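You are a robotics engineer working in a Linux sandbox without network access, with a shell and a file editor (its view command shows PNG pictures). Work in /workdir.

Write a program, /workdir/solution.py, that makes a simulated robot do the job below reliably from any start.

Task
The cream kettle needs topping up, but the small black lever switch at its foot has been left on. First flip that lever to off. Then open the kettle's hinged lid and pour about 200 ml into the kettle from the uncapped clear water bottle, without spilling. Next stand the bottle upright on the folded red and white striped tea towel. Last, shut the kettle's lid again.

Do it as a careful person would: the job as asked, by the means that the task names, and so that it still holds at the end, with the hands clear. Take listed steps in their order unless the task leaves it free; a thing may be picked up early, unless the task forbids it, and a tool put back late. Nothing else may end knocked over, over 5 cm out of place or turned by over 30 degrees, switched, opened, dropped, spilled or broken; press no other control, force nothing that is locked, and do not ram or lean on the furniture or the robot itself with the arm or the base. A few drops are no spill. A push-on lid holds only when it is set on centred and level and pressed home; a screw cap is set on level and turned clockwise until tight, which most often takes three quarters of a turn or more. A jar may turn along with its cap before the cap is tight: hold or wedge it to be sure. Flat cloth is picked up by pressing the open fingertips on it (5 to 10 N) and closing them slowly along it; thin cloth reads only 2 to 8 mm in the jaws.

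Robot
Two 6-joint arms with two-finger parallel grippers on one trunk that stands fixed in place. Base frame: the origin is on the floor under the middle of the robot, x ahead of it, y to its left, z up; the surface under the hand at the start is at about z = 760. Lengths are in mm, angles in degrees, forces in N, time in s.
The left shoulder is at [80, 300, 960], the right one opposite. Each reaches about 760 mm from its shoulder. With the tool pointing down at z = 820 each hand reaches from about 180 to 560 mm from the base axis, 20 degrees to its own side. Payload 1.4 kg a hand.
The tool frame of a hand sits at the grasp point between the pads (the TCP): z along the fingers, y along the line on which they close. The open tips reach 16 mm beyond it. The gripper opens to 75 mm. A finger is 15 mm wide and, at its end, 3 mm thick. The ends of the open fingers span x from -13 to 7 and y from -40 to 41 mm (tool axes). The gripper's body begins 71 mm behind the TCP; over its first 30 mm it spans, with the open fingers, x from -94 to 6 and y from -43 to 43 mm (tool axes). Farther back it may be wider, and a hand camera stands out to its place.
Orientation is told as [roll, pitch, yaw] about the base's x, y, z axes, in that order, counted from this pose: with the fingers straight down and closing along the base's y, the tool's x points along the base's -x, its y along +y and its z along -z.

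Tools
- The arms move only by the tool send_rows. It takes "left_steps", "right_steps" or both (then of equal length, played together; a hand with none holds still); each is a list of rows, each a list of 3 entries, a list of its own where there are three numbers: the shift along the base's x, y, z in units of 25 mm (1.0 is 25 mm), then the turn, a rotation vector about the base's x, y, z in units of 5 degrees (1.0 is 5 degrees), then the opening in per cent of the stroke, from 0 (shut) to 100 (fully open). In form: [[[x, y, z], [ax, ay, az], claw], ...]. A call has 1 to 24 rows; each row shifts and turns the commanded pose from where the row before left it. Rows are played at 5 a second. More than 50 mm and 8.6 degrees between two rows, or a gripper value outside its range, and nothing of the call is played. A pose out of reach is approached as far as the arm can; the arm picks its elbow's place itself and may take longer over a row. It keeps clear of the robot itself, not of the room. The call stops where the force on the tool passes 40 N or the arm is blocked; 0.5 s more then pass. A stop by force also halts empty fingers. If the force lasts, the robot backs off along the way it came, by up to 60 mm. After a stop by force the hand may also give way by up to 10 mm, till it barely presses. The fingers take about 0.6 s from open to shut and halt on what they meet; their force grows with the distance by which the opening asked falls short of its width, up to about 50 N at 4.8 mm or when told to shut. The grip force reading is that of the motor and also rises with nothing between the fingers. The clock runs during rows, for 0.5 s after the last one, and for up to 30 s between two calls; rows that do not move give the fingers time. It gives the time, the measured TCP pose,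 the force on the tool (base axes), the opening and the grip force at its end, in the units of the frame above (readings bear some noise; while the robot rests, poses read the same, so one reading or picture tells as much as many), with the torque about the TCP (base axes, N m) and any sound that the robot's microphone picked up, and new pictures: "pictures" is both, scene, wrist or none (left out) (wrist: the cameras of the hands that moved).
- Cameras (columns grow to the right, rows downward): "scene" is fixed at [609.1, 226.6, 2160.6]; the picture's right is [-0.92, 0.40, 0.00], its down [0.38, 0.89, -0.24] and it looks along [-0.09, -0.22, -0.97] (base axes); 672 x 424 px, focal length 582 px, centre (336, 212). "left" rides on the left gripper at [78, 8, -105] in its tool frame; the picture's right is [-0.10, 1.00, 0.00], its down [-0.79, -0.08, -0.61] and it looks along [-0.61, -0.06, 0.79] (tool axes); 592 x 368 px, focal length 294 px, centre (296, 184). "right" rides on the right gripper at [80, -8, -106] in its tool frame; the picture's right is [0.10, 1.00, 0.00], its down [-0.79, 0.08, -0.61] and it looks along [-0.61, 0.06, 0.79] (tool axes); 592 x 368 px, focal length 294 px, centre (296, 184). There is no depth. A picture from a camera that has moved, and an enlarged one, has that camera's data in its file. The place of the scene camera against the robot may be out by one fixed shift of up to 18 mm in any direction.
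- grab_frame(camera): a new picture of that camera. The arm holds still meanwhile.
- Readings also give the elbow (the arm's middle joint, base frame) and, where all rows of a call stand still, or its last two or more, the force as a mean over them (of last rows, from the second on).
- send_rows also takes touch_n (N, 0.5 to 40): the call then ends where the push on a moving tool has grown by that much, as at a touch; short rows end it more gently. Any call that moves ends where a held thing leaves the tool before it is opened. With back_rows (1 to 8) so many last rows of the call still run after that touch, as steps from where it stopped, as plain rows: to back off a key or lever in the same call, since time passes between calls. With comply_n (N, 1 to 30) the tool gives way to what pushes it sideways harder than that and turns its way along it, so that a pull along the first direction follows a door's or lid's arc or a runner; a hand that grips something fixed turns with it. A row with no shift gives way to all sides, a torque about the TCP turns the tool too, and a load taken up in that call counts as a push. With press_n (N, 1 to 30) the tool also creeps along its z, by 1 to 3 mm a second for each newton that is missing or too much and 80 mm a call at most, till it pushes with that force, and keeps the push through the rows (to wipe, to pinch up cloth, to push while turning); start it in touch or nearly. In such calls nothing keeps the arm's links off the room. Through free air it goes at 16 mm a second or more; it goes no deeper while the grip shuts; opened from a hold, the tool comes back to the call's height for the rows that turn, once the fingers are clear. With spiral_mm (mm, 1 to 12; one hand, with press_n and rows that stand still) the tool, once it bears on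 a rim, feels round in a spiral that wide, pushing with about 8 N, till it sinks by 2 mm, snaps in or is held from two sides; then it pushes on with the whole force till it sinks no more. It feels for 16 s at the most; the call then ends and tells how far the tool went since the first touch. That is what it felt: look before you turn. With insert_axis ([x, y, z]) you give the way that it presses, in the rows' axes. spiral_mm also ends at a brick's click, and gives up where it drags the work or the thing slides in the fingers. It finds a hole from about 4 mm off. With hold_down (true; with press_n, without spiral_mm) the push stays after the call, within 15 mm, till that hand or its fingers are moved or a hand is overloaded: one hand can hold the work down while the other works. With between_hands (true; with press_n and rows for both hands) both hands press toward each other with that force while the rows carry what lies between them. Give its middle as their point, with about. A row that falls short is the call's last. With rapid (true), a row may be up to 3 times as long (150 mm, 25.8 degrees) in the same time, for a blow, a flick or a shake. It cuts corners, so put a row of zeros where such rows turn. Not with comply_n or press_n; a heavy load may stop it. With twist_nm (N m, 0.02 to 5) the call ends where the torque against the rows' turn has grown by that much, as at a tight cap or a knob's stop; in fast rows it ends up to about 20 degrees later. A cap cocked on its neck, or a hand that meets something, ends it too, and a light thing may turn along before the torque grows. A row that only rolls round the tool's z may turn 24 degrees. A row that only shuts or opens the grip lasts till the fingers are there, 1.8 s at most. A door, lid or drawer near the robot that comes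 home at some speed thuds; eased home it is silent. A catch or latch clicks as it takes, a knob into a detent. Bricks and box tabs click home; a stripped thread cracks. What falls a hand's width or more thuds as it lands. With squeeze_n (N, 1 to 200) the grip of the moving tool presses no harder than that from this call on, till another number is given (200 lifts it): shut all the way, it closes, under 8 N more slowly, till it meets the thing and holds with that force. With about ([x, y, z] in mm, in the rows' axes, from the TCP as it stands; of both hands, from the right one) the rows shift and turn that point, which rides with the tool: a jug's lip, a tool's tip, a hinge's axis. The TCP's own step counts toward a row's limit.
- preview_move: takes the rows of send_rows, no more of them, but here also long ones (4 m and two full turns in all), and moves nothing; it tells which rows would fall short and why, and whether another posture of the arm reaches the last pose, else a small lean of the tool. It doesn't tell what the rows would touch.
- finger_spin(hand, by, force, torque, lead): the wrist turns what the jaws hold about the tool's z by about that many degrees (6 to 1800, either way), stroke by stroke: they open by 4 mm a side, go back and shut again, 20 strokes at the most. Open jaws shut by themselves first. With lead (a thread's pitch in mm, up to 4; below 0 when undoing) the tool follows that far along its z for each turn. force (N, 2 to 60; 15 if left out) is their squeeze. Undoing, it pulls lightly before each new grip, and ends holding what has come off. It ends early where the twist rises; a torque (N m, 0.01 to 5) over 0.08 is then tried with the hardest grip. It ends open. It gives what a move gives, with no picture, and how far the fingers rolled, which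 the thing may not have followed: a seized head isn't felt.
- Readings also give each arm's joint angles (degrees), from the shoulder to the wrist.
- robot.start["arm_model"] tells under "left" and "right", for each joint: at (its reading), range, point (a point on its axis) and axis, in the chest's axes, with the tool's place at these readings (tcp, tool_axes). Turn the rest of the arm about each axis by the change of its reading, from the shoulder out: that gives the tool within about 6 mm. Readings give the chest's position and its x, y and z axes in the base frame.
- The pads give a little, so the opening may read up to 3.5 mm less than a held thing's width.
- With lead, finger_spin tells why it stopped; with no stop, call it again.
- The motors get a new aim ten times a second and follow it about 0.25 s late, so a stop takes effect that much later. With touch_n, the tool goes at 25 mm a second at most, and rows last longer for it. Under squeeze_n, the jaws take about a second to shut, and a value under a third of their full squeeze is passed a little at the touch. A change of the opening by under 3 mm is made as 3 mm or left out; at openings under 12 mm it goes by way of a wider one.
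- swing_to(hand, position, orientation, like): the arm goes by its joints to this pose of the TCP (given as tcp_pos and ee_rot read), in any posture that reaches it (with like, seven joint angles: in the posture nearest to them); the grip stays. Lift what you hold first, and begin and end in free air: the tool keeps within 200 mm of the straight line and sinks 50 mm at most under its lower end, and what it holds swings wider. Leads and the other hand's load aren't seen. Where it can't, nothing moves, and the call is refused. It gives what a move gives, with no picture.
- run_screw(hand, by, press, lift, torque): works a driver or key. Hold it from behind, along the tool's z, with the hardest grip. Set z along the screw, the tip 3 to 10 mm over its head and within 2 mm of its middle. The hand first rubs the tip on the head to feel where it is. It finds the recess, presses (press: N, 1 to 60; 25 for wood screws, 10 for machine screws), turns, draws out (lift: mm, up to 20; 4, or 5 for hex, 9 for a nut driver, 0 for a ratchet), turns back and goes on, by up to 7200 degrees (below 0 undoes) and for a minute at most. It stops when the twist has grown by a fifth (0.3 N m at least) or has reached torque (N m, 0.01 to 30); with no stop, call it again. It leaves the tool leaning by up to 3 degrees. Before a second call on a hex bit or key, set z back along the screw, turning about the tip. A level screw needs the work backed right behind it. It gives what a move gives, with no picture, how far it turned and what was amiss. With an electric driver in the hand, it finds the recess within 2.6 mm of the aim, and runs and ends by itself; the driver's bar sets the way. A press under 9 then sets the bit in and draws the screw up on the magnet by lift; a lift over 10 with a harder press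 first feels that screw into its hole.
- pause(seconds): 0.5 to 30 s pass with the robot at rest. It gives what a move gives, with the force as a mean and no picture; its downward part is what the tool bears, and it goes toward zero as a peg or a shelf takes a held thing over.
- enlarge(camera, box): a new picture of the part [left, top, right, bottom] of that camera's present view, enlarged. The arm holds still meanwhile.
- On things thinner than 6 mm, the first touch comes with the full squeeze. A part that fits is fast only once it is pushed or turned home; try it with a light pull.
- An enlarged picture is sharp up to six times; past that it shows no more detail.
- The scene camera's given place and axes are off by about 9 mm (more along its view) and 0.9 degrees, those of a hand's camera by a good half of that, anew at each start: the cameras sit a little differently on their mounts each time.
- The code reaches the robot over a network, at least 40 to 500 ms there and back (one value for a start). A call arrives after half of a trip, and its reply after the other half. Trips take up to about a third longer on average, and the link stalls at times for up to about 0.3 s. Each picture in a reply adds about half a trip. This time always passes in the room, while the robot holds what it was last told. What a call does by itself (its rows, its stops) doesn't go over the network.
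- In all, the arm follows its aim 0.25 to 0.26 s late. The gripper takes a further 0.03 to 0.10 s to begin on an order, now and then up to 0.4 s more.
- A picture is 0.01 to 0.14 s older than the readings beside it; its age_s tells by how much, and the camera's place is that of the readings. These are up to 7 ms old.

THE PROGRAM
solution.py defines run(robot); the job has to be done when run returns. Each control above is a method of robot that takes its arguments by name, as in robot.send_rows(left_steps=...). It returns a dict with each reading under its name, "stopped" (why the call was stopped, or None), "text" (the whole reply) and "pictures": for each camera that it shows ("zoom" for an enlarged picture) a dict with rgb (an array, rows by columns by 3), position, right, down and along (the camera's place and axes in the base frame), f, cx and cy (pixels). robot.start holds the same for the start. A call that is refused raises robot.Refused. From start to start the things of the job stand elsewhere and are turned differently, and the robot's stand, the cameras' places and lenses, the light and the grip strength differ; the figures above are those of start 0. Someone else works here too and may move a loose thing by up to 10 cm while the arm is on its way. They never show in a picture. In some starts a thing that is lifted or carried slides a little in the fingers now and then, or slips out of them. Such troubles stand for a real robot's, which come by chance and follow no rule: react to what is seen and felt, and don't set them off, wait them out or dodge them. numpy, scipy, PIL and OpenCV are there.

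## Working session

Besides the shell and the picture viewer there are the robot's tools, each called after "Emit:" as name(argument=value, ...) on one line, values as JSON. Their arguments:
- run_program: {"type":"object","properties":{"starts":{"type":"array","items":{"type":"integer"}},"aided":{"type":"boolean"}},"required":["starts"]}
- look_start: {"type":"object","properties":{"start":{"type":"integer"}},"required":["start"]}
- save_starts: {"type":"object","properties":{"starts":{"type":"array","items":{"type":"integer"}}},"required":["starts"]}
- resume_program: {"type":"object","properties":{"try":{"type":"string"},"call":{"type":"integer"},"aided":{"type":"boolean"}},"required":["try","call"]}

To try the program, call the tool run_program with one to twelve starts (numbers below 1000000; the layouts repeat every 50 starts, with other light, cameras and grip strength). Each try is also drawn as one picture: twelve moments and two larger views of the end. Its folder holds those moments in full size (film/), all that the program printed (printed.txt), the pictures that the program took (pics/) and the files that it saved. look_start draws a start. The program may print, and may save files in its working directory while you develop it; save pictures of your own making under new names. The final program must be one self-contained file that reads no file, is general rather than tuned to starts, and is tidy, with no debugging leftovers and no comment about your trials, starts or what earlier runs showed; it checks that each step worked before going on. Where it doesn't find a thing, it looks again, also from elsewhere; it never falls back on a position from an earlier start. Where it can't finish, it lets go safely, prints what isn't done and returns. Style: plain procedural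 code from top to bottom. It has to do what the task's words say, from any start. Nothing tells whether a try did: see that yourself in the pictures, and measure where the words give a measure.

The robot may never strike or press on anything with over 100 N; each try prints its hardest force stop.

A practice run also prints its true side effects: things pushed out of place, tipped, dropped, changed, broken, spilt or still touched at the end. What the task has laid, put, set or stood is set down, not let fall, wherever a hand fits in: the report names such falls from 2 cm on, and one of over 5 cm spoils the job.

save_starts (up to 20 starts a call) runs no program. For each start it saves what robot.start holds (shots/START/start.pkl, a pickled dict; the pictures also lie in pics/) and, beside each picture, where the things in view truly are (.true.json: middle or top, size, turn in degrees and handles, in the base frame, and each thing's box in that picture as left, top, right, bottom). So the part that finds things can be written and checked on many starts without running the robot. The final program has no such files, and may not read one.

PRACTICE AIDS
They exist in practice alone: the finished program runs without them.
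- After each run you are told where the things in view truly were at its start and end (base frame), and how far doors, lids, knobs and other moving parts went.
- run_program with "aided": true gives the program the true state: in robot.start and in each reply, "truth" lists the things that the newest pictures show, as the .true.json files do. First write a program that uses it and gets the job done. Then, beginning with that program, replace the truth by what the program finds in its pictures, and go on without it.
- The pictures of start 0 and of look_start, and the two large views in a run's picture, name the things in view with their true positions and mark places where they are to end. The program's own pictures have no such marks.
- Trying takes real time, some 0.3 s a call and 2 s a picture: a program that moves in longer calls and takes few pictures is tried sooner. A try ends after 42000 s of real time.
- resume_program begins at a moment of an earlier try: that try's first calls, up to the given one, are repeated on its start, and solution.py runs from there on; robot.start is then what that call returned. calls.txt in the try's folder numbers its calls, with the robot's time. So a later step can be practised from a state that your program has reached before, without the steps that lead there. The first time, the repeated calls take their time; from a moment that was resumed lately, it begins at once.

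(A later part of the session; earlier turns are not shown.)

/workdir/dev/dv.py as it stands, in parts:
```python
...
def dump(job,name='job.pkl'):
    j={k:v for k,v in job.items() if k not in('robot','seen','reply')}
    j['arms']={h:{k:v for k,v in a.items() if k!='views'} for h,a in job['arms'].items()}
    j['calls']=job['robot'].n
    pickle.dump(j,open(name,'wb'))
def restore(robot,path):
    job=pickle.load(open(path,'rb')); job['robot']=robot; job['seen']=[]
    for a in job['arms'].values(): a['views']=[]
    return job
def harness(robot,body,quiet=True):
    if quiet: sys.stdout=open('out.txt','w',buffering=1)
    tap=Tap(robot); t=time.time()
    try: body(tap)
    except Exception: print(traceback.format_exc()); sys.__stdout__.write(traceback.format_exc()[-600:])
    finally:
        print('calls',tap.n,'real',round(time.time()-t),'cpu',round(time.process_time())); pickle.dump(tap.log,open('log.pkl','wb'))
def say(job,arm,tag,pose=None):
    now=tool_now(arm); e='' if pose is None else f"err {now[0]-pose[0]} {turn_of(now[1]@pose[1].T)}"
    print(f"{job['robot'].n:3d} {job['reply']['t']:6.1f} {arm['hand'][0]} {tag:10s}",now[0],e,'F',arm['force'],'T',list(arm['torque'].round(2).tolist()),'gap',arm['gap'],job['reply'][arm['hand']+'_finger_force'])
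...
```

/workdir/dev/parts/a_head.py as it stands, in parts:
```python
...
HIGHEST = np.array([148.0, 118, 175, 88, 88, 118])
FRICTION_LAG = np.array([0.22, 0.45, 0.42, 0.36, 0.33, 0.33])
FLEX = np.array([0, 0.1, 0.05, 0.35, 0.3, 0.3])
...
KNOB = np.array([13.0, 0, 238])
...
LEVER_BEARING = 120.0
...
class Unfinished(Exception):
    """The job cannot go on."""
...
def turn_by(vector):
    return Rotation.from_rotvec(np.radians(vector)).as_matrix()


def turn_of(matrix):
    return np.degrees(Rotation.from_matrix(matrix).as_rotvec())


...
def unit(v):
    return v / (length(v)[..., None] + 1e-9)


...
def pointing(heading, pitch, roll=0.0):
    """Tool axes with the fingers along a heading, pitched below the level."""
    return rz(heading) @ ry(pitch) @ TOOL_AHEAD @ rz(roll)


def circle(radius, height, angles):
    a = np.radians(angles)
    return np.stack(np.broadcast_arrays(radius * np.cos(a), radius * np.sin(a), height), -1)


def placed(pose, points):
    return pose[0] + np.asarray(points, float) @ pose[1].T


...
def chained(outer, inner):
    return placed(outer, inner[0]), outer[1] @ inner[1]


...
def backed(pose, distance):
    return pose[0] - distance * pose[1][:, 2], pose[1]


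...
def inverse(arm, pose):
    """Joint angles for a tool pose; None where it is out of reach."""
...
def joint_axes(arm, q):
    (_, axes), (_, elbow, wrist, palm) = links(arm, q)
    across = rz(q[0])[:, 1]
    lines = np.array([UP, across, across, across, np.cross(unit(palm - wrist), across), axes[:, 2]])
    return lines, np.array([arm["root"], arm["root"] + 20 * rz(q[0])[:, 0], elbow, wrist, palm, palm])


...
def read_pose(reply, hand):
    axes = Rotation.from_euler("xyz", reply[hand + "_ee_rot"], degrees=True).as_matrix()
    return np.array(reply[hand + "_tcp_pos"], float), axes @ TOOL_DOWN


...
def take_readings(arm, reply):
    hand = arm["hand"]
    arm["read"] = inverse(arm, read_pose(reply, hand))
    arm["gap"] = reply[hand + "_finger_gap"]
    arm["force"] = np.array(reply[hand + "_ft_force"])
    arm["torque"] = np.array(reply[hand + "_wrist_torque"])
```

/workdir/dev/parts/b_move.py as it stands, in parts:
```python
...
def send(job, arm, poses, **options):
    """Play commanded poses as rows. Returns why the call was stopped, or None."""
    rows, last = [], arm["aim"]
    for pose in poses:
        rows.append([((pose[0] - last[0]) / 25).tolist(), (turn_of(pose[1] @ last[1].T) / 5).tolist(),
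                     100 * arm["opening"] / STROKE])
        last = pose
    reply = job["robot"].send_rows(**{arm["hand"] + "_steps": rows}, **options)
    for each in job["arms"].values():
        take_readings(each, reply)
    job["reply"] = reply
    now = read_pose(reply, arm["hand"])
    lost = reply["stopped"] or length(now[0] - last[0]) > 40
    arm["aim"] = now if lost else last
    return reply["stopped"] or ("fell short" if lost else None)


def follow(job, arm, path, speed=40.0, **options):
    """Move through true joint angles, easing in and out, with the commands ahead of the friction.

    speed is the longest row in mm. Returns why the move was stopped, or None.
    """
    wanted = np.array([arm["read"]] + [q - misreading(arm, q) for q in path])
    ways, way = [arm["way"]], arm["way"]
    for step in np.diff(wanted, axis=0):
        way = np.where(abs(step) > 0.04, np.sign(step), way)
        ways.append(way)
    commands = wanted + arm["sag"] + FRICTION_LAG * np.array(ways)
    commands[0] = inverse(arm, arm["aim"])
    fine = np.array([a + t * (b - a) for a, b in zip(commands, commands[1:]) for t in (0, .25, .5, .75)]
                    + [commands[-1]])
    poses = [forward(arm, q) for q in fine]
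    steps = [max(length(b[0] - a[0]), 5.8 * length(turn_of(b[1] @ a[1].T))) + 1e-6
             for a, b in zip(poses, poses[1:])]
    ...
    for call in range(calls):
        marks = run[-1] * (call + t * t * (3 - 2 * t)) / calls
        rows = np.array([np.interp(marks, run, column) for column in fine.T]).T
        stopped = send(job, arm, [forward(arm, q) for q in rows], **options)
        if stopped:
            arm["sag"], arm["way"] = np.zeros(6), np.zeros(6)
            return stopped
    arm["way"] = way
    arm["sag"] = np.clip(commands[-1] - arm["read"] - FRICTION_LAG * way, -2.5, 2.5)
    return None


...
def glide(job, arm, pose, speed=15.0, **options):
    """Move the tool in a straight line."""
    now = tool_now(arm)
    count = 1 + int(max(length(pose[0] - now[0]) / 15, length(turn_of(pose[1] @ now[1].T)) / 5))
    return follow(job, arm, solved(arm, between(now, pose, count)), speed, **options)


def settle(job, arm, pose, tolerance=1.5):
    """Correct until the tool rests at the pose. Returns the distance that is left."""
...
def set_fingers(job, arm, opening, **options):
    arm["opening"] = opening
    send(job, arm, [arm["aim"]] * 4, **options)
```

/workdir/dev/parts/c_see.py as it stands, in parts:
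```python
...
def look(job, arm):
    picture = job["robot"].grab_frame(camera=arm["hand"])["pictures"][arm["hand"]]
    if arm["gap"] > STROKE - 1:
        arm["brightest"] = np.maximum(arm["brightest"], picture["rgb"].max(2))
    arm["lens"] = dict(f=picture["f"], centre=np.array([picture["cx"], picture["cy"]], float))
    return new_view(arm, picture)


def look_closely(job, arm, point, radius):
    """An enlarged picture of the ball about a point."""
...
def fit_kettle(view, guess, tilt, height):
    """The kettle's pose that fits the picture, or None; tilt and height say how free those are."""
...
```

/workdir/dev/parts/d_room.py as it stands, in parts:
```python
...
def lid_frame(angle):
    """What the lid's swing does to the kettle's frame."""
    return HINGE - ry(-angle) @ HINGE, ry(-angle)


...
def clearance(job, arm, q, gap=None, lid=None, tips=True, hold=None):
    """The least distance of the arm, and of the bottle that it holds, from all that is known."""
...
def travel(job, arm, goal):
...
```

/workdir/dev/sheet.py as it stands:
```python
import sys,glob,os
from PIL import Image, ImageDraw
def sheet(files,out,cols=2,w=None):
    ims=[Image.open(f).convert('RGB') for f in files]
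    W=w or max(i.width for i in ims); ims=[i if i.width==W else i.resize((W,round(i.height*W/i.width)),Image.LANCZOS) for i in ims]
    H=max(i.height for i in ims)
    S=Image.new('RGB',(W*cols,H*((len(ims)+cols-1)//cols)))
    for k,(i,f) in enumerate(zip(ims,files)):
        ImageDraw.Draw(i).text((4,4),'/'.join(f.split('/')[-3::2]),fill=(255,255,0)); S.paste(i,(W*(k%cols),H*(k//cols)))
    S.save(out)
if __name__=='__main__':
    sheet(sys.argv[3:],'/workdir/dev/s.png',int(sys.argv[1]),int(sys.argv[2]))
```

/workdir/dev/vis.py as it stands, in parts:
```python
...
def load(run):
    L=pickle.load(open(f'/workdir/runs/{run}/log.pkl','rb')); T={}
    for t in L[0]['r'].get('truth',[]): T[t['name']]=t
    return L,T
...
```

Emit:
run_program(starts=[0], aided=true)

```text
start 0: the program ran to its end; ended at 137 s after 73 calls; force stops 0; side effects: none; picture: runs/009_start0/film.png
truly, at the start (base frame, mm): kettle switch middle [604.0, -165.0, 789.0], turned to 14.0 degrees (shut 0.0, open 14.0); kettle lid middle [701.0, -113.0, 975.0], turned to -0.0 degrees (shut 0.0, open 82.0); water bottle middle [534.0, 203.0, 866.0], turned 98.0 degrees; kettle middle [700.0, -141.0, 874.0], turned -90.0 degrees; folded tea towel middle [405.0, -193.0, 768.0], turned -27.0 degrees; lid middle [450.0, -350.0, 766.0], turned -90.0 degrees; lid middle [400.0, -500.0, 913.0], turned -90.0 degrees; coffee jar middle [400.0, -500.0, 841.0], turned -90.0 degrees; dial middle [530.0, -450.0, 808.0], turned to 0.0 degrees (shut 0.0, open 355.0); kitchen timer middle [530.0, -450.0, 777.0], turned -90.0 degrees; teaspoon middle [590.0, -220.0, 767.0], turned -78.0 degrees; sponge middle [640.0, -510.0, 776.0]; kettle base middle [700.0, -110.0, 771.0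], turned -90.0 degrees; mobile phone middle [625.0, 575.0, 765.0], turned 76.0 degrees; table ironing board middle [765.0, 250.0, 768.0], turned -90.0 degrees; creased handkerchief middle [768.0, 247.0, 777.0], its own corners [[626.0, 385.0, 778.0], [628.0, 126.0, 780.0], [893.0, 120.0, 777.0], [891.0, 379.0, 781.0]], 100% lying open
truly, at the end (base frame, mm): kettle switch middle [604.0, -165.0, 789.0], turned to 14.0 degrees (shut 0.0, open 14.0); kettle lid middle [701.0, -113.0, 975.0], turned to -0.0 degrees (shut 0.0, open 82.0); water bottle middle [534.0, 203.0, 866.0], turned 98.0 degrees; kettle middle [700.0, -141.0, 874.0], turned -90.0 degrees; folded tea towel middle [405.0, -193.0, 768.0], turned -27.0 degrees; teaspoon middle [590.0, -220.0, 767.0], turned -78.0 degrees; lid middle [450.0, -350.0, 766.0], turned -90.0 degrees; lid middle [400.0, -500.0, 913.0], turned -90.0 degrees; dial middle [530.0, -450.0, 808.0], turned to 0.0 degrees (shut 0.0, open 355.0); kettle base middle [700.0, -110.0, 771.0], turned -90.0 degrees; kitchen timer middle [530.0, -450.0, 777.0], turned -90.0 degrees; coffee jar middle [400.0, -500.0, 841.0], turned -90.0 degrees; spray bottle trigger middle [764.0, -474.0, 985.0], turned to -0.0 degrees (shut 0.0, open 20.0); sponge middle [640.0, -510.0, 776.0]
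truly, parts that move: kettle switch turns from 0 (shut) to 14 (open) degrees: 14 at the start, 14 to 14 on the way, 14 at the end; kettle lid turns from 0 (shut) to 82 (open) degrees: -0 at the start, -0 to -0 on the way, -0 at the end; dial turns from 0 (shut) to 355 (open) degrees: 0 at the start, 0 to 0 on the way, 0 at the end; spray bottle trigger turns from 0 (shut) to 20 (open) degrees: -0 at the start, -0 to -0 on the way, -0 at the end
```

```bash
cd /workdir/runs; cat $(ls -d */ | tail -1)out.txt | cut -c1-130
```

```text
   left [ 14.  -8. 103.  43. -40. 109.] no 0.5662650602409639
   left [-76. -21. 110.  64.  51.  18.] 139 0.86 [0.5 0.4]
   left [ -7.  26.  58.  72. -46. -19.] 119 0.77 [0.5 0.6 0.4]
   left [  7. -16. 103.  71. -53. -11.] 137 0.85 [0.6 0.6 0.4 0.4]
   left [-42.  21.  47.  70.  -5. -79.] 113 0.86 [0.7 0.6 0.5 0.4 1. ]
   left [-34. -33. 121.  38.  12.  66.] 140 0.85 [0.8 0.7 0.5 0.5 1.1 0.7]
   left [-58.  15.  78.  54.  39.  34.] 140 0.89 [0.8 0.6 0.5 0.4 1.1 0.7 0.6]
   right [ 4. 41. 38. 75. 26. 52.] 96 0.77 [0.8 0.6 0.4 0.4 1.1 0.8 0.6 0.5]
   right [ 49.  -4.  98.  44. -28. 106.] 135 0.85 [0.8 0.6 0.4 0.4 1.1 0.8 0.6 0.4 0.5]
   right [ 47. -30. 116.  59. -42. -33.] 105 0.83 [0.8 0.6 0.4 0.4 1.1 0.8 0.6 0.4 0.5 0.3]
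   right [-11. -44. 125.  48.  13. -86.] 91 0.64 [0.8 0.6 0.4 0.4 1.1 0.8 0.6 0.4 0.5 0.4 0.3]
   right [ 38.  20.  72.  65. -36. -32.] 99 0.78 [0.8 0.6 0.4 0.4 1.1 0.8 0.6 0.5 0.5 0.6 0.4 0.6]
   right [  -5.    4.   72.   66.   12. -102.] no 0.5963302752293578
   right [-25. -13. 101.  74.  49.  10.] 103 0.82 [0.8 0.6 0.4 0.4 1.1 0.8 0.6 1.2 0.5 0.9 0.4 0.5 1.2]
   right [ 27. -35. 119.  44.   2.  76.] 116 0.86 [0.8 0.6 0.4 0.4 1.1 0.8 0.6 1.1 0.6 0.9 0.4 0.5 1.3 0.7]
kettle [-1.6 -1.3 -0.9] [0.  0.  0.4]
[ 0.8 -1.9  1.7 -0.4 -1.5 -7.1] [-0.   0.3 -0. ] [0.0, 0.1, 0.07, 0.26, 0.17, 0.3] [  87.1    8.4 -114.5]
[ 0.9 -0.5  0.1 -0.8 -2.2 -1.2] [ 0.1 -0.2  0.2] [-0.0, 0.08, 0.04, 0.14, 0.4, 0.3] [  80.7   -7.3 -110.9]
 43   95.9 r trav       [ 450.9 -198.  1053.6] err [0.9 2.  3.6] [0.1 0.  0.7] F [1.4 0.4 2.1] T [0.0, 0.09, -0.05] gap 74.9 0.1
 44   97.2 r [0,0,0]    [ 449.9 -200.6 1051.1] err [-0.1 -0.6  1.1] [-0.1 -0.2 -0.3] F [ 2.8 -0.6  1.8] T [-0.08, 0.05, 0.02] gap 
 45   98.4 r [0,0,0]    [ 450.7 -200.8 1048.4] err [ 0.7 -0.8 -1.6] [ 0.1  0.3 -0.4] F [-2.3  0.   0.5] T [-0.05, 0.02, -0.03] gap
 46   99.9 r [0,0,0]    [ 448.9 -198.1 1052.6] err [-1.1  1.9  2.6] [ 0.1 -0.5  0.7] F [3.7 0.6 0.1] T [0.01, 0.0, 0.01] gap 74.9 
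 47  101.4 r [20,0,0]   [ 469.3 -201.2 1048.2] err [-0.7 -1.2 -1.8] [-0.2  0.3 -0.3] F [-4.3 -0.6 -0.9] T [-0.01, 0.12, -0.02] gap
 48  102.5 r [20,0,0]   [ 470.3 -200.6 1050. ] err [ 0.3 -0.6  0. ] [ 0.1  0.2 -0.1] F [-4.4 -0.9 -1.9] T [0.02, 0.0, -0.04] gap 7
 49  103.7 r [20,0,0]   [ 470.8 -199.9 1051.4] err [0.8 0.1 1.4] [-0.1 -0.2  0. ] F [ 2.7 -0.5  1.8] T [0.06, 0.04, 0.02] gap 74.9
 50  105.2 r [20,0,0]   [ 488.8 -200.5 1048.2] err [-1.2 -0.5 -1.8] [-0.1  0.1  0.1] F [-3.8 -0.4 -1.8] T [0.0, 0.06, -0.06] gap 7
 51  106.5 r [20,0,0]   [ 490.1 -199.1 1049.3] err [ 0.1  0.9 -0.7] [ 0.3  0.1 -0.1] F [-1.1 -0.1 -1.3] T [-0.02, -0.03, 0.03] gap
 52  108.0 r [20,0,0]   [ 491.  -200.2 1052.7] err [ 1.  -0.2  2.7] [-0.3 -0.2  0.2] F [ 0.6  1.  -2.2] T [0.0, 0.01, -0.02] gap 7
 53  109.5 r [0,0,-10]  [ 492.2 -199.  1040.1] err [2.2 1.  0.1] [ 0.5 -0.2 -0.1] F [-0.6  0.   2.3] T [-0.04, 0.02, 0.03] gap 74.
 54  110.7 r [0,0,-10]  [ 489.2 -201.6 1038.5] err [-0.8 -1.6 -1.5] [-0.5  0.  -0.4] F [5.  1.8 2.7] T [0.03, -0.01, -0.09] gap 74
 55  112.2 r [0,0,-10]  [ 488.3 -200.  1037.2] err [-1.7  0.  -2.8] [-0.1  0.5  0.2] F [-2.7 -0.8 -2.1] T [-0.03, -0.02, 0.02] gap
 56  113.5 r [0,0,10]   [ 491.3 -200.1 1052.8] err [ 1.3 -0.1  2.8] [ 0.2 -0.1 -0.3] F [ 0.6 -0.3 -2.4] T [0.02, -0.09, 0.03] gap 
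 57  114.8 r [0,0,10]   [ 489.7 -199.2 1050.1] err [-0.3  0.8  0.1] [-0.  -0.2  0.5] F [ 0.5  0.8 -0.1] T [0.04, 0.07, -0.03] gap 
 58  116.2 r [0,0,10]   [ 489.5 -201.2 1048.5] err [-0.5 -1.2 -1.5] [-0.2  0.2 -0.1] F [-6.  -0.7 -3.2] T [-0.04, 0.01, 0.04] gap 
 59  117.5 r [0,5,0]    [ 489.4 -193.4 1050.1] err [-0.6  1.6  0.1] [ 0.2 -0.2 -0.1] F [-3.1 -1.2 -2.5] T [-0.02, 0.03, 0.03] gap 
 60  118.8 r [0,5,0]    [ 489.8 -194.8 1050.5] err [-0.2  0.2  0.5] [-0.2 -0.   0.2] F [-0.9  0.5 -0.7] T [0.03, -0.03, -0.03] gap
 61  120.1 r [0,5,0]    [ 490.7 -196.8 1051. ] err [ 0.7 -1.8  1. ] [ 0.  -0.2 -0.4] F [-0.9  0.9  1.5] T [-0.04, 0.05, 0.03] gap 
 62  121.1 r [0,-5,0]   [ 490.  -198.7 1048.5] err [-0.   1.3 -1.5] [0.2 0.2 0.4] F [ 0.4  1.1 -3.1] T [0.06, -0.1, -0.09] gap 74.
 63  122.6 r [0,-5,0]   [ 490.4 -201.8 1050.3] err [ 0.4 -1.8  0.3] [-0.1  0.1 -0.1] F [-0.6  0.2 -2.5] T [0.03, -0.06, -0.02] gap
 64  123.9 r [0,-5,0]   [ 490.1 -199.  1053.3] err [0.1 1.  3.3] [-0.1 -0.6 -0.3] F [ 2.7 -0.6  1.2] T [-0.07, 0.04, 0.02] gap 74.
 65  125.6 r [-30,0,0]  [ 459.3 -200.  1049.1] err [-0.7  0.  -0.9] [ 0.1 -0.   0. ] F [ 3.5 -1.1  0.3] T [-0.01, -0.09, 0.08] gap
 66  126.9 r [-30,0,0]  [ 459.8 -199.9 1046.9] err [-0.2  0.1 -3.1] [-0.1  0.3  0.1] F [-3.3 -1.1 -0.4] T [0.04, 0.0, 0.02] gap 74
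 67  128.3 r [-30,0,0]  [ 460.5 -199.3 1051.5] err [0.5 0.7 1.5] [-0.   0.   0.1] F [ 0.7  0.3 -2.7] T [0.01, -0.06, 0.03] gap 74.
 68  129.4 r [0,0,4]    [ 460.5 -201.5 1053.4] err [ 0.5 -1.5 -0.6] [-0.   0.  -0.2] F [-1.6  1.3 -3.1] T [0.03, -0.11, 0.0] gap 7
 69  130.7 r [0,0,4]    [ 459.6 -199.6 1054.9] err [-0.4  0.4  0.9] [ 0.2 -0.1 -0.2] F [ 0.9 -0.1 -1.5] T [0.0, -0.01, 0.01] gap 7
 70  132.0 r [0,0,4]    [ 459.9 -200.1 1053.7] err [-0.1 -0.1 -0.3] [0.  0.1 0.3] F [-1.7  0.1 -0.3] T [0.02, -0.02, -0.05] gap 74
 71  133.7 r [30,0,0]   [ 489.2 -198.8 1052. ] err [-0.8  1.2 -2. ] [-0.2  0.2  0.1] F [-4.7 -0.8 -2.3] T [0.02, 0.1, -0.06] gap 7
 72  135.1 r [30,0,0]   [ 491.2 -201.4 1056.1] err [ 1.2 -1.4  2.1] [ 0.3 -0.3  0.1] F [-0.3  0.9 -2.6] T [-0.05, 0.01, -0.06] gap
 73  136.8 r [30,0,0]   [ 488.3 -198.2 1052.9] err [-1.7  1.8 -1.1] [-0.1  0.3  0.1] F [ 2.7 -0.8  1.5] T [-0.03, 0.02, 0.09] gap 
calls 73 real 111 cpu 5
```

```bash
cd /workdir/dev; cat > t5.py <<'EOF'
from dv import *
import matplotlib; matplotlib.use('Agg'); import matplotlib.pyplot as plt
L=pickle.load(open('../runs/009_start0/log.pkl','rb'))
arm=dict(root=np.array([60,-300,960.]),load=0); cmd=read_pose(L[0][2],'right'); out=[]
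for n,(name,kw,r) in enumerate(L):
    if name=='send_rows' and 'right_steps' in kw:
        for d,t,c in kw['right_steps']: cmd=(cmd[0]+25*np.array(d),turn_by(5*np.array(t))@cmd[1])
        if n>=43: out.append((inverse(arm,cmd),inverse(arm,read_pose(r,'right'))))
C,Q=[np.array(x) for x in zip(*out)]
f,ax=plt.subplots(2,6,figsize=(18,6))
for j in range(6):
    ax[0,j].plot(np.diff(Q[:,j]).clip(-1.5,1.5),(C-Q)[1:,j],'.'); ax[0,j].grid(); ax[0,j].set_title(f'J{j+1} lag vs move')
    ax[1,j].plot(np.diff(C[:,j]).clip(-2,2),np.diff(Q[:,j]).clip(-2,2),'.'); ax[1,j].grid()
plt.tight_layout(); plt.savefig('s.png',dpi=80)
EOF
python3 t5.py
```

```text
Traceback (most recent call last):
  File "/workdir/dev/t5.py", line 2, in <module>
    import matplotlib; matplotlib.use('Agg'); import matplotlib.pyplot as plt
    ^^^^^^^^^^^^^^^^^
ModuleNotFoundError: No module named 'matplotlib'
```

View /workdir/dev/s.png

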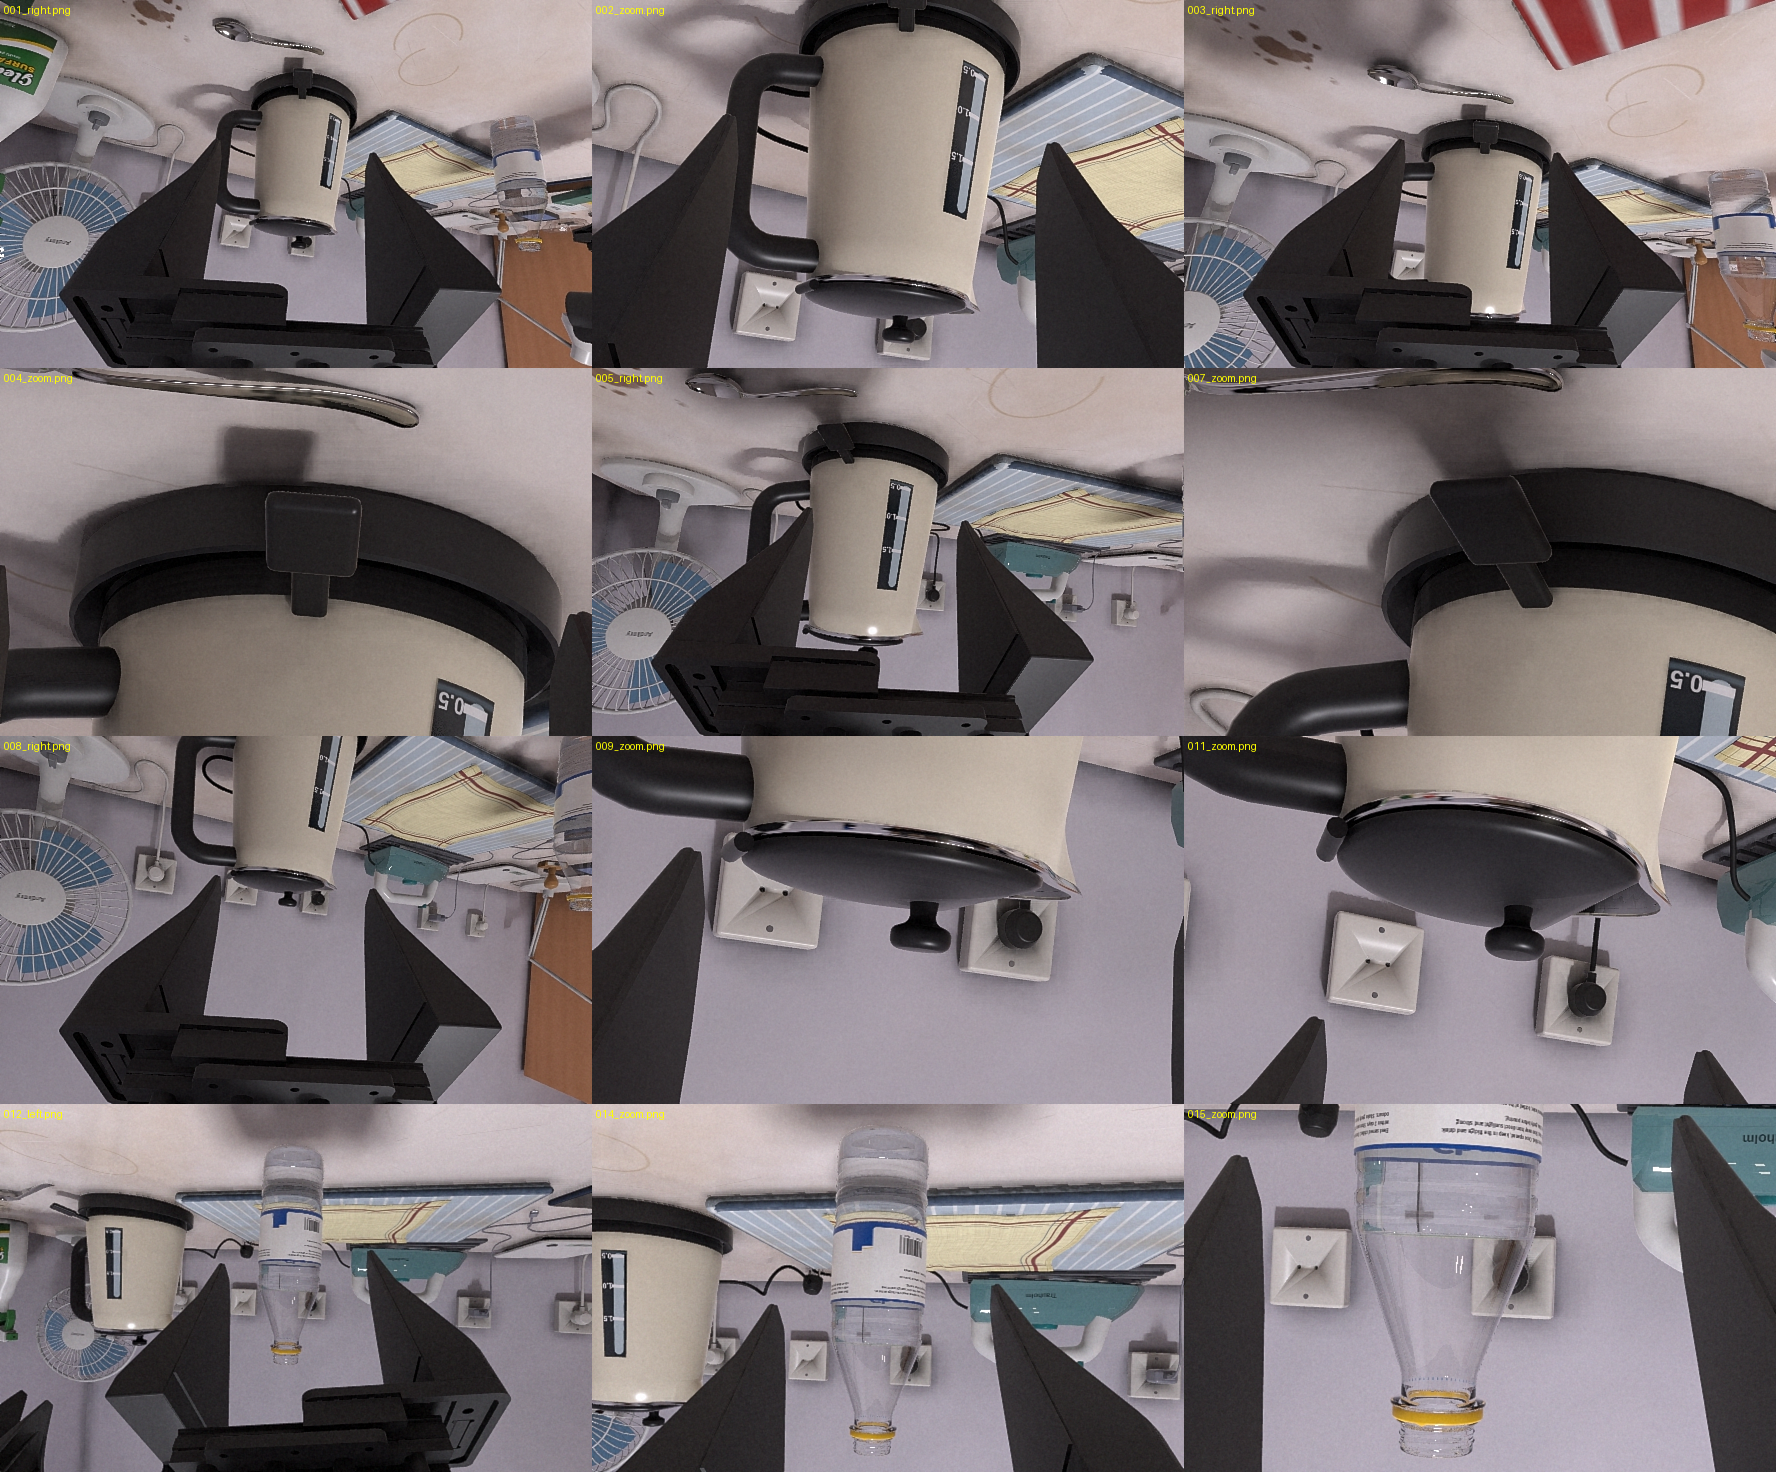

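```bash
cd /workdir/dev; sed -i '/matplotlib/d;/^f,ax/,$d' t5.py; cat >> t5.py <<'EOF'
for dq,lag in zip(np.diff(Q,axis=0),(C-Q)[1:]): print(' '.join(f'{a:5.2f}/{b:5.2f} ' for a,b in zip(dq,lag)))
EOF
python3 t5.py
```

```text
 0.12/ 0.25  -0.43/-0.47   1.05/ 0.34  -0.83/-0.33  -1.16/-0.43   0.26/ 0.50 
-0.19/-0.08   0.44/ 0.15  -0.08/ 0.40   0.11/-0.40   0.25/ 0.37   0.28/ 0.20 
 0.23/ 0.23  -0.70/-0.32   0.16/ 0.30  -0.22/-0.25   0.63/-0.11  -0.57/-0.19 
-1.12/-0.19   4.80/ 0.58  -3.39/-0.67  -0.60/-0.50   0.09/ 0.19  -0.12/-0.21 
-0.12/-0.04   0.12/ 0.47  -0.36/-0.44   0.04/-0.79   0.43/ 0.05   0.03/-0.26 
 0.19/ 0.36  -0.08/-0.47   0.04/ 0.59  -0.35/-0.73  -0.23/-0.51  -0.18/-0.13 
-0.95/-0.01   4.11/ 0.59  -3.06/-0.69  -0.72/-0.60   0.98/ 0.04  -0.32/-0.04 
 0.17/ 0.33   0.26/ 0.50  -0.37/-0.77  -0.02/ 0.28  -0.18/-0.56   0.42/ 0.30 
-0.17/-0.04  -0.01/-0.49  -0.65/-0.19   0.52/-0.09   0.21/-0.06  -0.72/ 0.04 
 0.07/ 0.40   0.63/ 0.02   2.44/ 0.80  -3.24/-0.26  -0.08/-0.79   0.84/ 0.25 
 0.10/ 0.30  -0.52/-0.75   0.48/ 0.47   0.50/ 0.50  -0.74/-0.11  -0.64/-0.21 
-0.10/-0.13   0.11/ 0.18  -0.08/-0.62   0.37/ 0.18   0.84/ 0.38   0.17/ 0.48 
-0.01/-0.11  -0.17/-0.84  -2.86/-0.02   2.30/-0.11  -0.32/-0.13   0.29/ 0.21 
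-0.02/-0.08  -0.20/-0.77   0.77/ 0.65  -0.53/-0.60   0.60/ 0.08  -0.52/-0.20 
-0.08/ 0.04   0.06/ 0.14  -0.01/-0.35   0.33/ 0.02  -0.49/-0.54   0.14/ 0.58 
 1.31/ 0.19   0.11/ 0.29  -0.12/-0.61  -0.45/-0.39  -1.04/-0.28   0.77/ 0.31 
-0.28/-0.27   0.12/ 0.32  -0.38/-0.49   0.50/ 0.14   0.36/ 0.27  -0.50/-0.13 
-0.19/-0.10  -0.03/ 0.38   0.09/ 0.38  -0.28/-0.50  -0.34/-0.16   0.35/ 0.41 
-0.76/-0.07  -0.01/-0.69   0.33/ 0.30   0.01/ 0.34   1.56/-0.01  -0.45/-0.30 
-0.24/ 0.20  -0.10/-0.75  -0.32/-0.31   0.44/ 0.01  -0.41/-0.77  -0.19/-0.16 
 0.64/ 0.27  -0.35/-0.47   0.18/ 0.59  -0.54/-0.48  -0.79/-0.09   0.23/ 0.41 
 0.91/ 0.29  -6.37/-0.30   5.89/ 0.21   1.04/ 0.51  -0.39/-0.20   0.52/ 0.35 
 0.04/ 0.27   0.37/ 0.40  -0.11/-0.91   0.15/ 0.64  -0.07/-0.24  -0.15/-0.22 
 0.08/ 0.17  -0.07/-0.63  -0.76/-0.42   0.52/ 0.24  -0.06/-0.21   0.07/ 0.45 
-0.30/-0.07  -0.16/-0.69  -0.31/-0.48   0.47/ 0.31  -0.00/-0.18   0.00/ 0.46 
 0.31/ 0.26  -0.23/-0.51   0.01/-0.55  -0.00/ 0.38  -0.15/-0.00   0.30/ 0.17 
-0.25/-0.04   0.19/ 0.38  -0.05/-0.57   0.09/ 0.36   0.55/ 0.28  -0.45/-0.33 
-0.92/-0.29   6.51/ 0.33  -5.22/-0.79  -1.16/-0.33   0.62/ 0.47  -0.44/-0.28 
-0.68/ 0.15  -0.08/-0.55  -0.40/-0.62  -0.13/-0.17   0.79/-0.14   0.05/ 0.38 
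 0.79/ 0.23  -0.07/-0.46   0.25/ 0.15   0.51/ 0.21  -0.86/-0.55   0.13/ 0.25 
```

```bash
cd /workdir/dev; python3 - <<'EOF'
import re
p='parts/a_head.py'; s=open(p).read()
s=s.replace("[0.22, 0.45, 0.42, 0.36, 0.33, 0.33]","[0.18, 0.43, 0.42, 0.34, 0.26, 0.29]"); open(p,'w').write(s)
p='parts/b_move.py'; s=open(p).read()
s=s.replace("way = np.where(abs(step) > 0.04, np.sign(step), way)","way = np.clip(way + step / 0.2, -1, 1)")
s=s.replace('''    arm["sag"] = np.clip(commands[-1] - arm["read"] - FRICTION_LAG * way, -2.5, 2.5)''','''    arm["sag"] = np.clip(arm["sag"] + 0.7 * (wanted[-1] - arm["read"]), -3, 3)''')
open(p,'w').write(s)
EOF
cat > parts/e_lever.py <<'EOF'

# ---------------------------------------------------------------- the lever

def sight_kettle(job, arm):
    """Refresh the kettle's pose from here, so that it is right relative to this hand."""
    view = look(job, arm)
    pose = fit_kettle(view, job["kettle"], 0.6, 5)
    print("   sight", None if pose is None else (pose[0] - job["kettle"][0], turn_of(pose[1] @ job["kettle"][1].T)), view.get("share"), len(view.get("edges", [[]])[0]))
    if pose is not None:
        job["kettle"] = pose
    return pose is not None


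HOOK_GAP = 46.0


def hook_pose(job, style, back=0.0, height=12.0):
    """The tool with its lower fingertip under the lever's paddle, or drawn back from there."""
    askew, pitch, roll = style
    axes = pointing(LEVER_BEARING + 180 - askew, pitch, roll)
    tip = circle(114, height, LEVER_BEARING) - back * unit(axes[:, 2] * [1, 1, 0])
    return chained(job["kettle"], (tip - axes @ [-0.5, -np.sign(roll) * HOOK_GAP / 2, 16], axes))


def plan_hook(job):
    best = None
    for arm, style in itertools.product(job["arms"].values(),
                                        itertools.product(range(0, 61, 10), (30, 35), (90, -90))):
        path = [inverse(arm, hook_pose(job, style, *place)) for place in ((45, 60), (25, 20), (0, 12), (0, 35))]
        joints = min(map(leeway, path))
        if joints > 2:
            room = min(clearance(job, arm, q, HOOK_GAP, tips=False) for q in path)
            score = min(joints, 15) + min(room, 8) * 2 - abs(style[0] - 25) / 5 - style[1] / 5
            if best is None or score > best[0]:
                best = score, arm, style, joints, room
    if best is None:
        raise Unfinished("the lever is out of reach")
    print("hook", best[1]["hand"], best[2:])
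    return best[1:3]

EOF
cat > ../solution.py <<'EOF'
import sys; sys.path.insert(0,'/workdir/dev')
from dv import *
def body(robot):
    job=restore(robot,'/workdir/runs/009_start0/job.pkl')
    for a in job['arms'].values(): take_readings(a,robot.start)
    job['bottle']=np.array([534,203,760.])
    T=lambda n:robot.truth[n]['now']
    arm,style=plan_hook(job)
    set_fingers(job,arm,HOOK_GAP)
    p=hook_pose(job,style,45,60); travel(job,arm,inverse(arm,p)); say(job,arm,'pre',p)
    sight_kettle(job,arm)
    p=hook_pose(job,style,25,24); glide(job,arm,p); say(job,arm,'near',p); settle(job,arm,p,2.5); say(job,arm,'near',p)
    sight_kettle(job,arm); look_closely(job,arm,placed(job['kettle'],circle(110,30,120)),50)
    p=hook_pose(job,style,0,12); glide(job,arm,p,8); say(job,arm,'under',p); settle(job,arm,p,2.5); say(job,arm,'under',p)
    look_closely(job,arm,placed(job['kettle'],circle(110,30,120)),50); print('lever',T('kettle switch'))
    for z in (17,21,25,29,33):
        p=hook_pose(job,style,0,z); glide(job,arm,p,5); say(job,arm,f'z{z}',p)
        look(job,arm); print('lever',T('kettle switch'),robot.truth['kettle']['centre'])
        if T('kettle switch')<0.5: break
    p=hook_pose(job,style,25,24); glide(job,arm,p); say(job,arm,'near',p)
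    sight_kettle(job,arm); look_closely(job,arm,placed(job['kettle'],circle(110,30,120)),50); print('lever',T('kettle switch'))
    p=hook_pose(job,style,45,60); glide(job,arm,p)
    def kp(ang,h=15,pitch=15,back=0):
        axes=pointing(-90+h,pitch)
        return backed(chained(job['kettle'],chained(lid_frame(ang),(KNOB-axes@[-2,0,5],axes))),back)
    set_fingers(job,arm,50)
    p=kp(0,back=45); travel(job,arm,inverse(arm,p)); say(job,arm,'preknob',p)
    sight_kettle(job,arm); p=kp(0,back=30); settle(job,arm,p,2.5); sight_kettle(job,arm)
    p=kp(0); glide(job,arm,p,8); say(job,arm,'knob',p); settle(job,arm,p,2); say(job,arm,'knob',p)
    look_closely(job,arm,placed(job['kettle'],KNOB),50)
    set_fingers(job,arm,0); say(job,arm,'grip',p)
    dump(job)
    for a in (3,7,12,20,30,45):
        p=kp(a); glide(job,arm,p,8); say(job,arm,f'a{a}',p); look(job,arm); print('lid',T('kettle lid'),robot.truth['kettle']['centre'])
    set_fingers(job,arm,50); robot.pause(seconds=3); look(job,arm); print('lid',T('kettle lid'))
def run(robot): harness(robot,body)
EOF
grep -n "" ../runs/009_start0/calls.txt | sed -n 40,45p | cut -c1-150
```

```text
40:40 88.6 s send_rows
41:41 88.8 s grab_frame
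42:42 92.6 s send_rows
43:43 95.9 s send_rows
44:44 97.2 s send_rows
45:45 98.4 s send_rows
```

Emit:
resume_program(try="runs/009_start0", call=42, aided=true)

```text
start 0: the program ran to its end; ended at 161 s after 48 calls; force stops 0; side effects: none; picture: runs/010_start0/film.png
truly, at the start (base frame, mm): kettle switch middle [604.0, -165.0, 789.0], turned to 14.0 degrees (shut 0.0, open 14.0); kettle lid middle [701.0, -113.0, 975.0], turned to -0.0 degrees (shut 0.0, open 82.0); water bottle middle [534.0, 203.0, 866.0], turned 98.0 degrees; kettle middle [700.0, -141.0, 874.0], turned -90.0 degrees; folded tea towel middle [405.0, -193.0, 768.0], turned -27.0 degrees; lid middle [450.0, -350.0, 766.0], turned -90.0 degrees; lid middle [400.0, -500.0, 913.0], turned -90.0 degrees; coffee jar middle [400.0, -500.0, 841.0], turned -90.0 degrees; dial middle [530.0, -450.0, 808.0], turned to 0.0 degrees (shut 0.0, open 355.0); kitchen timer middle [530.0, -450.0, 777.0], turned -90.0 degrees; teaspoon middle [590.0, -220.0, 767.0], turned -78.0 degrees; sponge middle [640.0, -510.0, 776.0]; kettle base middle [700.0, -110.0, 771.0], turned -90.0 degrees; mobile phone middle [625.0, 575.0, 765.0], turned 76.0 degrees; table ironing board middle [765.0, 250.0, 768.0], turned -90.0 degrees; creased handkerchief middle [768.0, 247.0, 777.0], its own corners [[626.0, 385.0, 778.0], [628.0, 126.0, 780.0], [893.0, 120.0, 777.0], [891.0, 379.0, 781.0]], 100% lying open
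truly, at the end (base frame, mm): kettle switch middle [603.0, -168.0, 798.0], turned to 0.0 degrees (shut 0.0, open 14.0); kettle lid middle [698.0, -112.0, 975.0], turned to -0.0 degrees (shut 0.0, open 82.0); water bottle middle [534.0, 203.0, 866.0], turned 98.0 degrees; kettle middle [699.0, -140.0, 874.0], turned -87.0 degrees; folded tea towel middle [405.0, -193.0, 768.0], turned -27.0 degrees; kettle base middle [700.0, -110.0, 771.0], turned -90.0 degrees; kettle cord middle [863.0, -109.0, 791.0]; teaspoon middle [590.0, -220.0, 767.0], turned -78.0 degrees; spray bottle trigger middle [764.0, -474.0, 985.0], turned to -0.0 degrees (shut 0.0, open 20.0); desk fan vanes middle [925.0, -431.0, 1025.0], turned to 0.0 degrees (shut 0.0, open 180.0); kettle plug middle [990.0, -15.0, 781.0], turned -88.0 degrees; dial middle [530.0, -450.0, 808.0], turned to 0.0 degrees (shut 0.0, open 355.0); desk fan speed dial middle [897.0, -423.0, 807.0], turned to 0.0 degrees (shut 0.0, open 120.0); spray bottle middle [770.0, -510.0, 895.0], turned -80.0 degrees; kitchen timer middle [530.0, -450.0, 777.0], turned -90.0 degrees; desk fan middle [965.0, -441.0, 959.0], turned -105.0 degrees
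truly, parts that move: kettle switch turns from 0 (shut) to 14 (open) degrees: 14 at the start, 0 to 14 on the way, 0 at the end; kettle lid turns from 0 (shut) to 82 (open) degrees: -0 at the start, -0 to 0.1 on the way, -0 at the end; dial turns from 0 (shut) to 355 (open) degrees: 0 at the start, 0 to 0 on the way, 0 at the end; spray bottle trigger turns from 0 (shut) to 20 (open) degrees: -0 at the start, -0 to -0 on the way, -0 at the end; desk fan speed dial turns from 0 (shut) to 120 (open) degrees: 0 at the start, 0 to 0 on the way, 0 at the end; desk fan vanes turns from 0 (shut) to 180 (open) degrees: 0 at the start, 0 to 0 on the way, 0 at the end
```

```bash
cd /workdir/runs; d=$(ls -d */ | tail -1); cat ${d}out.txt | cut -c1-170; ls ${d}pics | grep png | tr '\n' ' '
```

```text
hook right ((20, 35, 90), np.float64(28.956019535007073), np.float64(11.105853961548519))
  2   99.0 r pre        [ 558.3 -175.   849.6] err [2.5 1.3 2.5] [0.1 0.1 0.5] F [-0.2 -1.3  0.4] T [-0.04, 0.01, 0.01] gap 46.1 0.2
   sight None 0.7073170731707317 29
  4  101.2 r near       [ 577.7 -172.   812.6] err [2.3 0.7 1.6] [-0.  -0.2 -0.1] F [-4.2 -1.6  2.2] T [-0.03, 0.06, 0.0] gap 46.1 0.0
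  5  102.7 r near       [ 575.3 -172.2  811.2] err [-0.2  0.5  0.1] [ 0.1 -0.2 -0.1] F [ 1.2 -0.9  1.8] T [-0.05, 0.02, 0.05] gap 46.1 0.1
   sight None 0.8333333333333334 25
  8  105.4 r under      [ 599.5 -168.6  796.8] err [-0.6 -0.4 -2.2] [-0.1  0.6 -0. ] F [-5.2 -0.5  2.6] T [-0.02, -0.02, 0.03] gap 46.1 0.5
  8  105.4 r under      [ 599.5 -168.6  796.8] err [-0.6 -0.4 -2.2] [-0.1  0.6 -0. ] F [-5.2 -0.5  2.6] T [-0.02, -0.02, 0.03] gap 46.1 0.5
lever 14.0
 10  107.3 r z17        [ 599.2 -168.8  798.1] err [-0.9 -0.6 -5.9] [-0.1  0.8 -0. ] F [ 3.   0.4 -3.4] T [0.02, -0.09, 0.01] gap 46.1 0.5
lever 13.9 [700.0, -141.0, 874.0]
 12  109.1 r z21        [ 595.6 -169.   801.1] err [-4.5 -0.8 -6.9] [-0.2  1.3 -0.1] F [ 3.6 -0.2 -4.8] T [0.03, 0.01, 0.02] gap 46.1 0.0
lever 13.8 [700.0, -141.0, 874.0]
 14  111.3 r z25        [ 594.3 -169.6  803.5] err [-5.7 -1.4 -8.6] [-0.6  1.7  0.2] F [-1.5 -0.1 -7. ] T [0.01, -0.08, -0.05] gap 46.1 0.3
lever 13.7 [700.0, -141.0, 874.0]
 16  113.5 r z29        [ 593.9 -169.1  804.3] err [ -6.1  -0.9 -11.8] [-0.9  2.1  0.1] F [-2.  -1.  -2.5] T [0.0, 0.02, 0.03] gap 46.3 1.3
lever 13.4 [700.0, -141.0, 874.0]
 18  116.2 r z33        [ 594.4 -169.3  806.6] err [ -5.6  -1.1 -13.5] [-0.7  2.4 -0.1] F [ 0.5 -0.1 -7.8] T [-0.02, -0.06, 0.04] gap 46.3 2.0
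lever 12.4 [700.0, -141.0, 874.0]
   ! 20 send_rows None ['heard: click']
 20  118.0 r near       [ 598.2 -169.5  854.3] err [22.7  3.2 43.2] [ 1.8 -7.3 -0.5] F [ 3.2  1.  -1.1] T [-0.08, 0.03, -0.03] gap 46.1 0.0
   sight None 0.7560975609756098 31
lever 0.0
 26  129.4 r preknob    [ 648.5 -110.5 1012.3] err [-2.7  0.4  4.2] [-0.1 -0.2  0. ] F [-6.1 -1.5  0.2] T [0.01, 0.11, 0.0] gap 49.9 0.0
   sight None None 0
   sight None None 0
 31  135.2 r knob       [ 693.7 -101.   996.8] err [ 0.6 -1.6  0.4] [ 0.1 -0.1 -0.1] F [-6.6 -1.5 -0.9] T [0.04, -0.04, -0.02] gap 49.9 0.0
 31  135.2 r knob       [ 693.7 -101.   996.8] err [ 0.6 -1.6  0.4] [ 0.1 -0.1 -0.1] F [-6.6 -1.5 -0.9] T [0.04, -0.04, -0.02] gap 49.9 0.0
 33  137.2 r grip       [ 693.7 -101.6  996.8] err [ 0.6 -2.3  0.4] [-0.1 -0.1 -0.3] F [-5.  -0.7 -0.2] T [-0.05, -0.11, -0.13] gap 22.8 49.9
 34  138.8 r a3         [ 693.7 -102.1  997.7] err [ 0.6 -1.5 -2.5] [-2.  -0.4 -0.2] F [2.6 1.3 0.9] T [-0.36, -0.06, -0.07] gap 22.6 50.3
lid 0.1 [700.0, -141.0, 874.0]
 36  141.2 r a7         [ 693.9 -103.5  998.7] err [ 0.8 -0.9 -6.6] [ 0.3  0.7 -0.5] F [ 6.2  2.5 -0.2] T [-0.1, -0.15, -0.11] gap 22.1 50.3
lid 0.0 [700.0, -141.0, 874.0]
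 38  143.6 r a12        [ 693.1 -104.1  999.8] err [ -0.    1.5 -11.5] [-0.4  1.   0.6] F [ 9.2  3.1 -1.1] T [-0.21, -0.12, -0.06] gap 21.8 50.1
lid 0.1 [700.0, -141.0, 874.0]
   ! 40 send_rows stopped in row 9 (right hand): the held thing left the tool; the commanded pose is now the measured one ['stopped in row 9 (right hand): the held thing 
 40  146.5 r a20        [ 692.5 -111.  1022.8] err [-0.7  0.4  2.5] [ 0.3 -0.1 -0.2] F [3.7 0.1 0.6] T [-0.02, 0.08, -0.01] gap 0.0 37.0
lid -0.0 [699.0, -140.0, 874.0]
 42  149.9 r a30        [ 693.  -121.1 1026. ] err [-0.2 -0.7 -4.2] [-0.1  0.3  0.2] F [2.6 0.9 0.1] T [-0.01, -0.03, -0.03] gap 0.0 36.8
lid -0.0 [699.0, -140.0, 874.0]
 44  154.4 r a45        [ 693.3 -136.1 1042.8] err [-0.1  0.6  0.9] [-0.  -0.1  0.1] F [4.4 0.7 0.2] T [-0.03, 0.03, -0.02] gap 0.0 37.0
lid -0.0 [699.0, -140.0, 874.0]
lid -0.0
calls 48 real 73 cpu 1
059_right.png 063_right.png 064_zoom.png 066_zoom.png 069_right.png 071_right.png 073_right.png 076_right.png 078_right.png 080_right.png 081_zoom.png 088_right.png 091_right.png 094_zoom.png 097_right.png 099_right.png 102_right.png 104_right.png 106_right.png 109_right.png 112_right.png 
```

```bash
cd /workdir/runs/010_start0/pics; python3 ../../../dev/sheet.py 3 592 059_right.png 064_zoom.png 066_zoom.png 078_right.png 080_right.png 081_zoom.png 091_right.png 094_zoom.png 102_right.png; cd /workdir/dev; cat > t5.py <<'EOF'
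from dv import *
np.set_printoptions(precision=2)
L=pickle.load(open('../runs/010_start0/log.pkl','rb'))
job=pickle.load(open('../runs/009_start0/job.pkl','rb')); arm=job['arms']['right']; cmd=arm['aim']
for n,(name,kw,r) in enumerate(L):
    if name=='send_rows' and 'right_steps' in kw:
        for d,t,c in kw['right_steps']: cmd=(cmd[0]+25*np.array(d),turn_by(5*np.array(t))@cmd[1])
        now=read_pose(r,'right'); q=inverse(arm,now); ax,pv=joint_axes(arm,q)
        F=np.array(r['right_ft_force']); T=np.array(r['right_wrist_torque'])
        tau=(ax*(T+np.cross((now[0]-pv)/1000,F))).sum(1)
        if 7<n<22 or 30<n<40: print(n,'lag',inverse(arm,cmd)-q,'tau',tau,'d',(cmd[0]-now[0]).round(),F)
        if r['stopped']: cmd=now
EOF
python3 t5.py
```

```text
8 lag [ 0.18  0.33 -0.37 -0.23 -0.08  0.05] tau [ 0.43 -0.57  0.87  0.2   0.36 -0.08] d [ 2.  2. -0.] [-5.2 -0.5  2.6]
10 lag [ 0.26 -1.19  0.53 -0.44 -0.12  0.02] tau [-0.16  1.24  0.04  0.14 -0.23 -0.05] d [1. 2. 9.] [ 3.   0.4 -3.4]
12 lag [ 0.24 -1.25  0.22 -0.92 -0.03 -0.06] tau [-0.55  2.    0.44  0.43 -0.39 -0.06] d [ 4.  3. 13.] [ 3.6 -0.2 -4.8]
14 lag [ 0.28 -1.39 -0.81 -1.94  0.07  0.26] tau [ 0.09  3.84  2.84  1.46 -0.19 -0.26] d [12.  5. 25.] [-1.5 -0.1 -7. ]
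16 lag [ 0.19 -1.92 -0.95 -3.65  0.37  0.94] tau [-0.25  1.66  1.61  0.8  -0.08 -0.16] d [18.  5. 37.] [-2.  -1.  -2.5]
18 lag [ 0.06 -2.78 -1.76 -5.62  0.83  1.5 ] tau [-0.08  3.99  2.48  1.34 -0.29 -0.31] d [27.  7. 59.] [ 0.5 -0.1 -7.8]
20 lag [ 0.05 -0.65  0.79 -1.16  0.71  0.63] tau [ 0.1   0.29 -0.57 -0.09 -0.16 -0.03] d [-2.  2.  6.] [ 3.2  1.  -1.1]
31 lag [ 0.    0.55 -0.05  0.1  -0.02  0.19] tau [0.32 0.24 1.41 0.85 0.07 0.05] d [ 0.  0. -6.] [-6.6 -1.5 -0.9]
33 lag [-0.01  0.59 -0.11  0.1   0.2   0.27] tau [ 0.4  -0.17  0.77  0.47 -0.01 -0.01] d [ 0.  1. -6.] [-5.  -0.7 -0.2]
34 lag [-0.26 -0.53  0.72 -0.49  1.04  2.21] tau [ 0.25 -0.41 -0.82 -0.44 -0.08 -0.31] d [-2.  1.  2.] [2.6 1.3 0.9]
36 lag [-0.16 -1.06  0.76 -0.53  1.12  1.1 ] tau [ 0.28  0.31 -1.05 -0.72 -0.1  -0.08] d [-3.  2.  8.] [ 6.2  2.5 -0.2]
38 lag [-0.18 -1.85  0.7  -0.59  0.5   1.52] tau [ 0.13  1.09 -1.04 -0.72 -0.24 -0.22] d [-3. -0. 18.] [ 9.2  3.1 -1.1]
```

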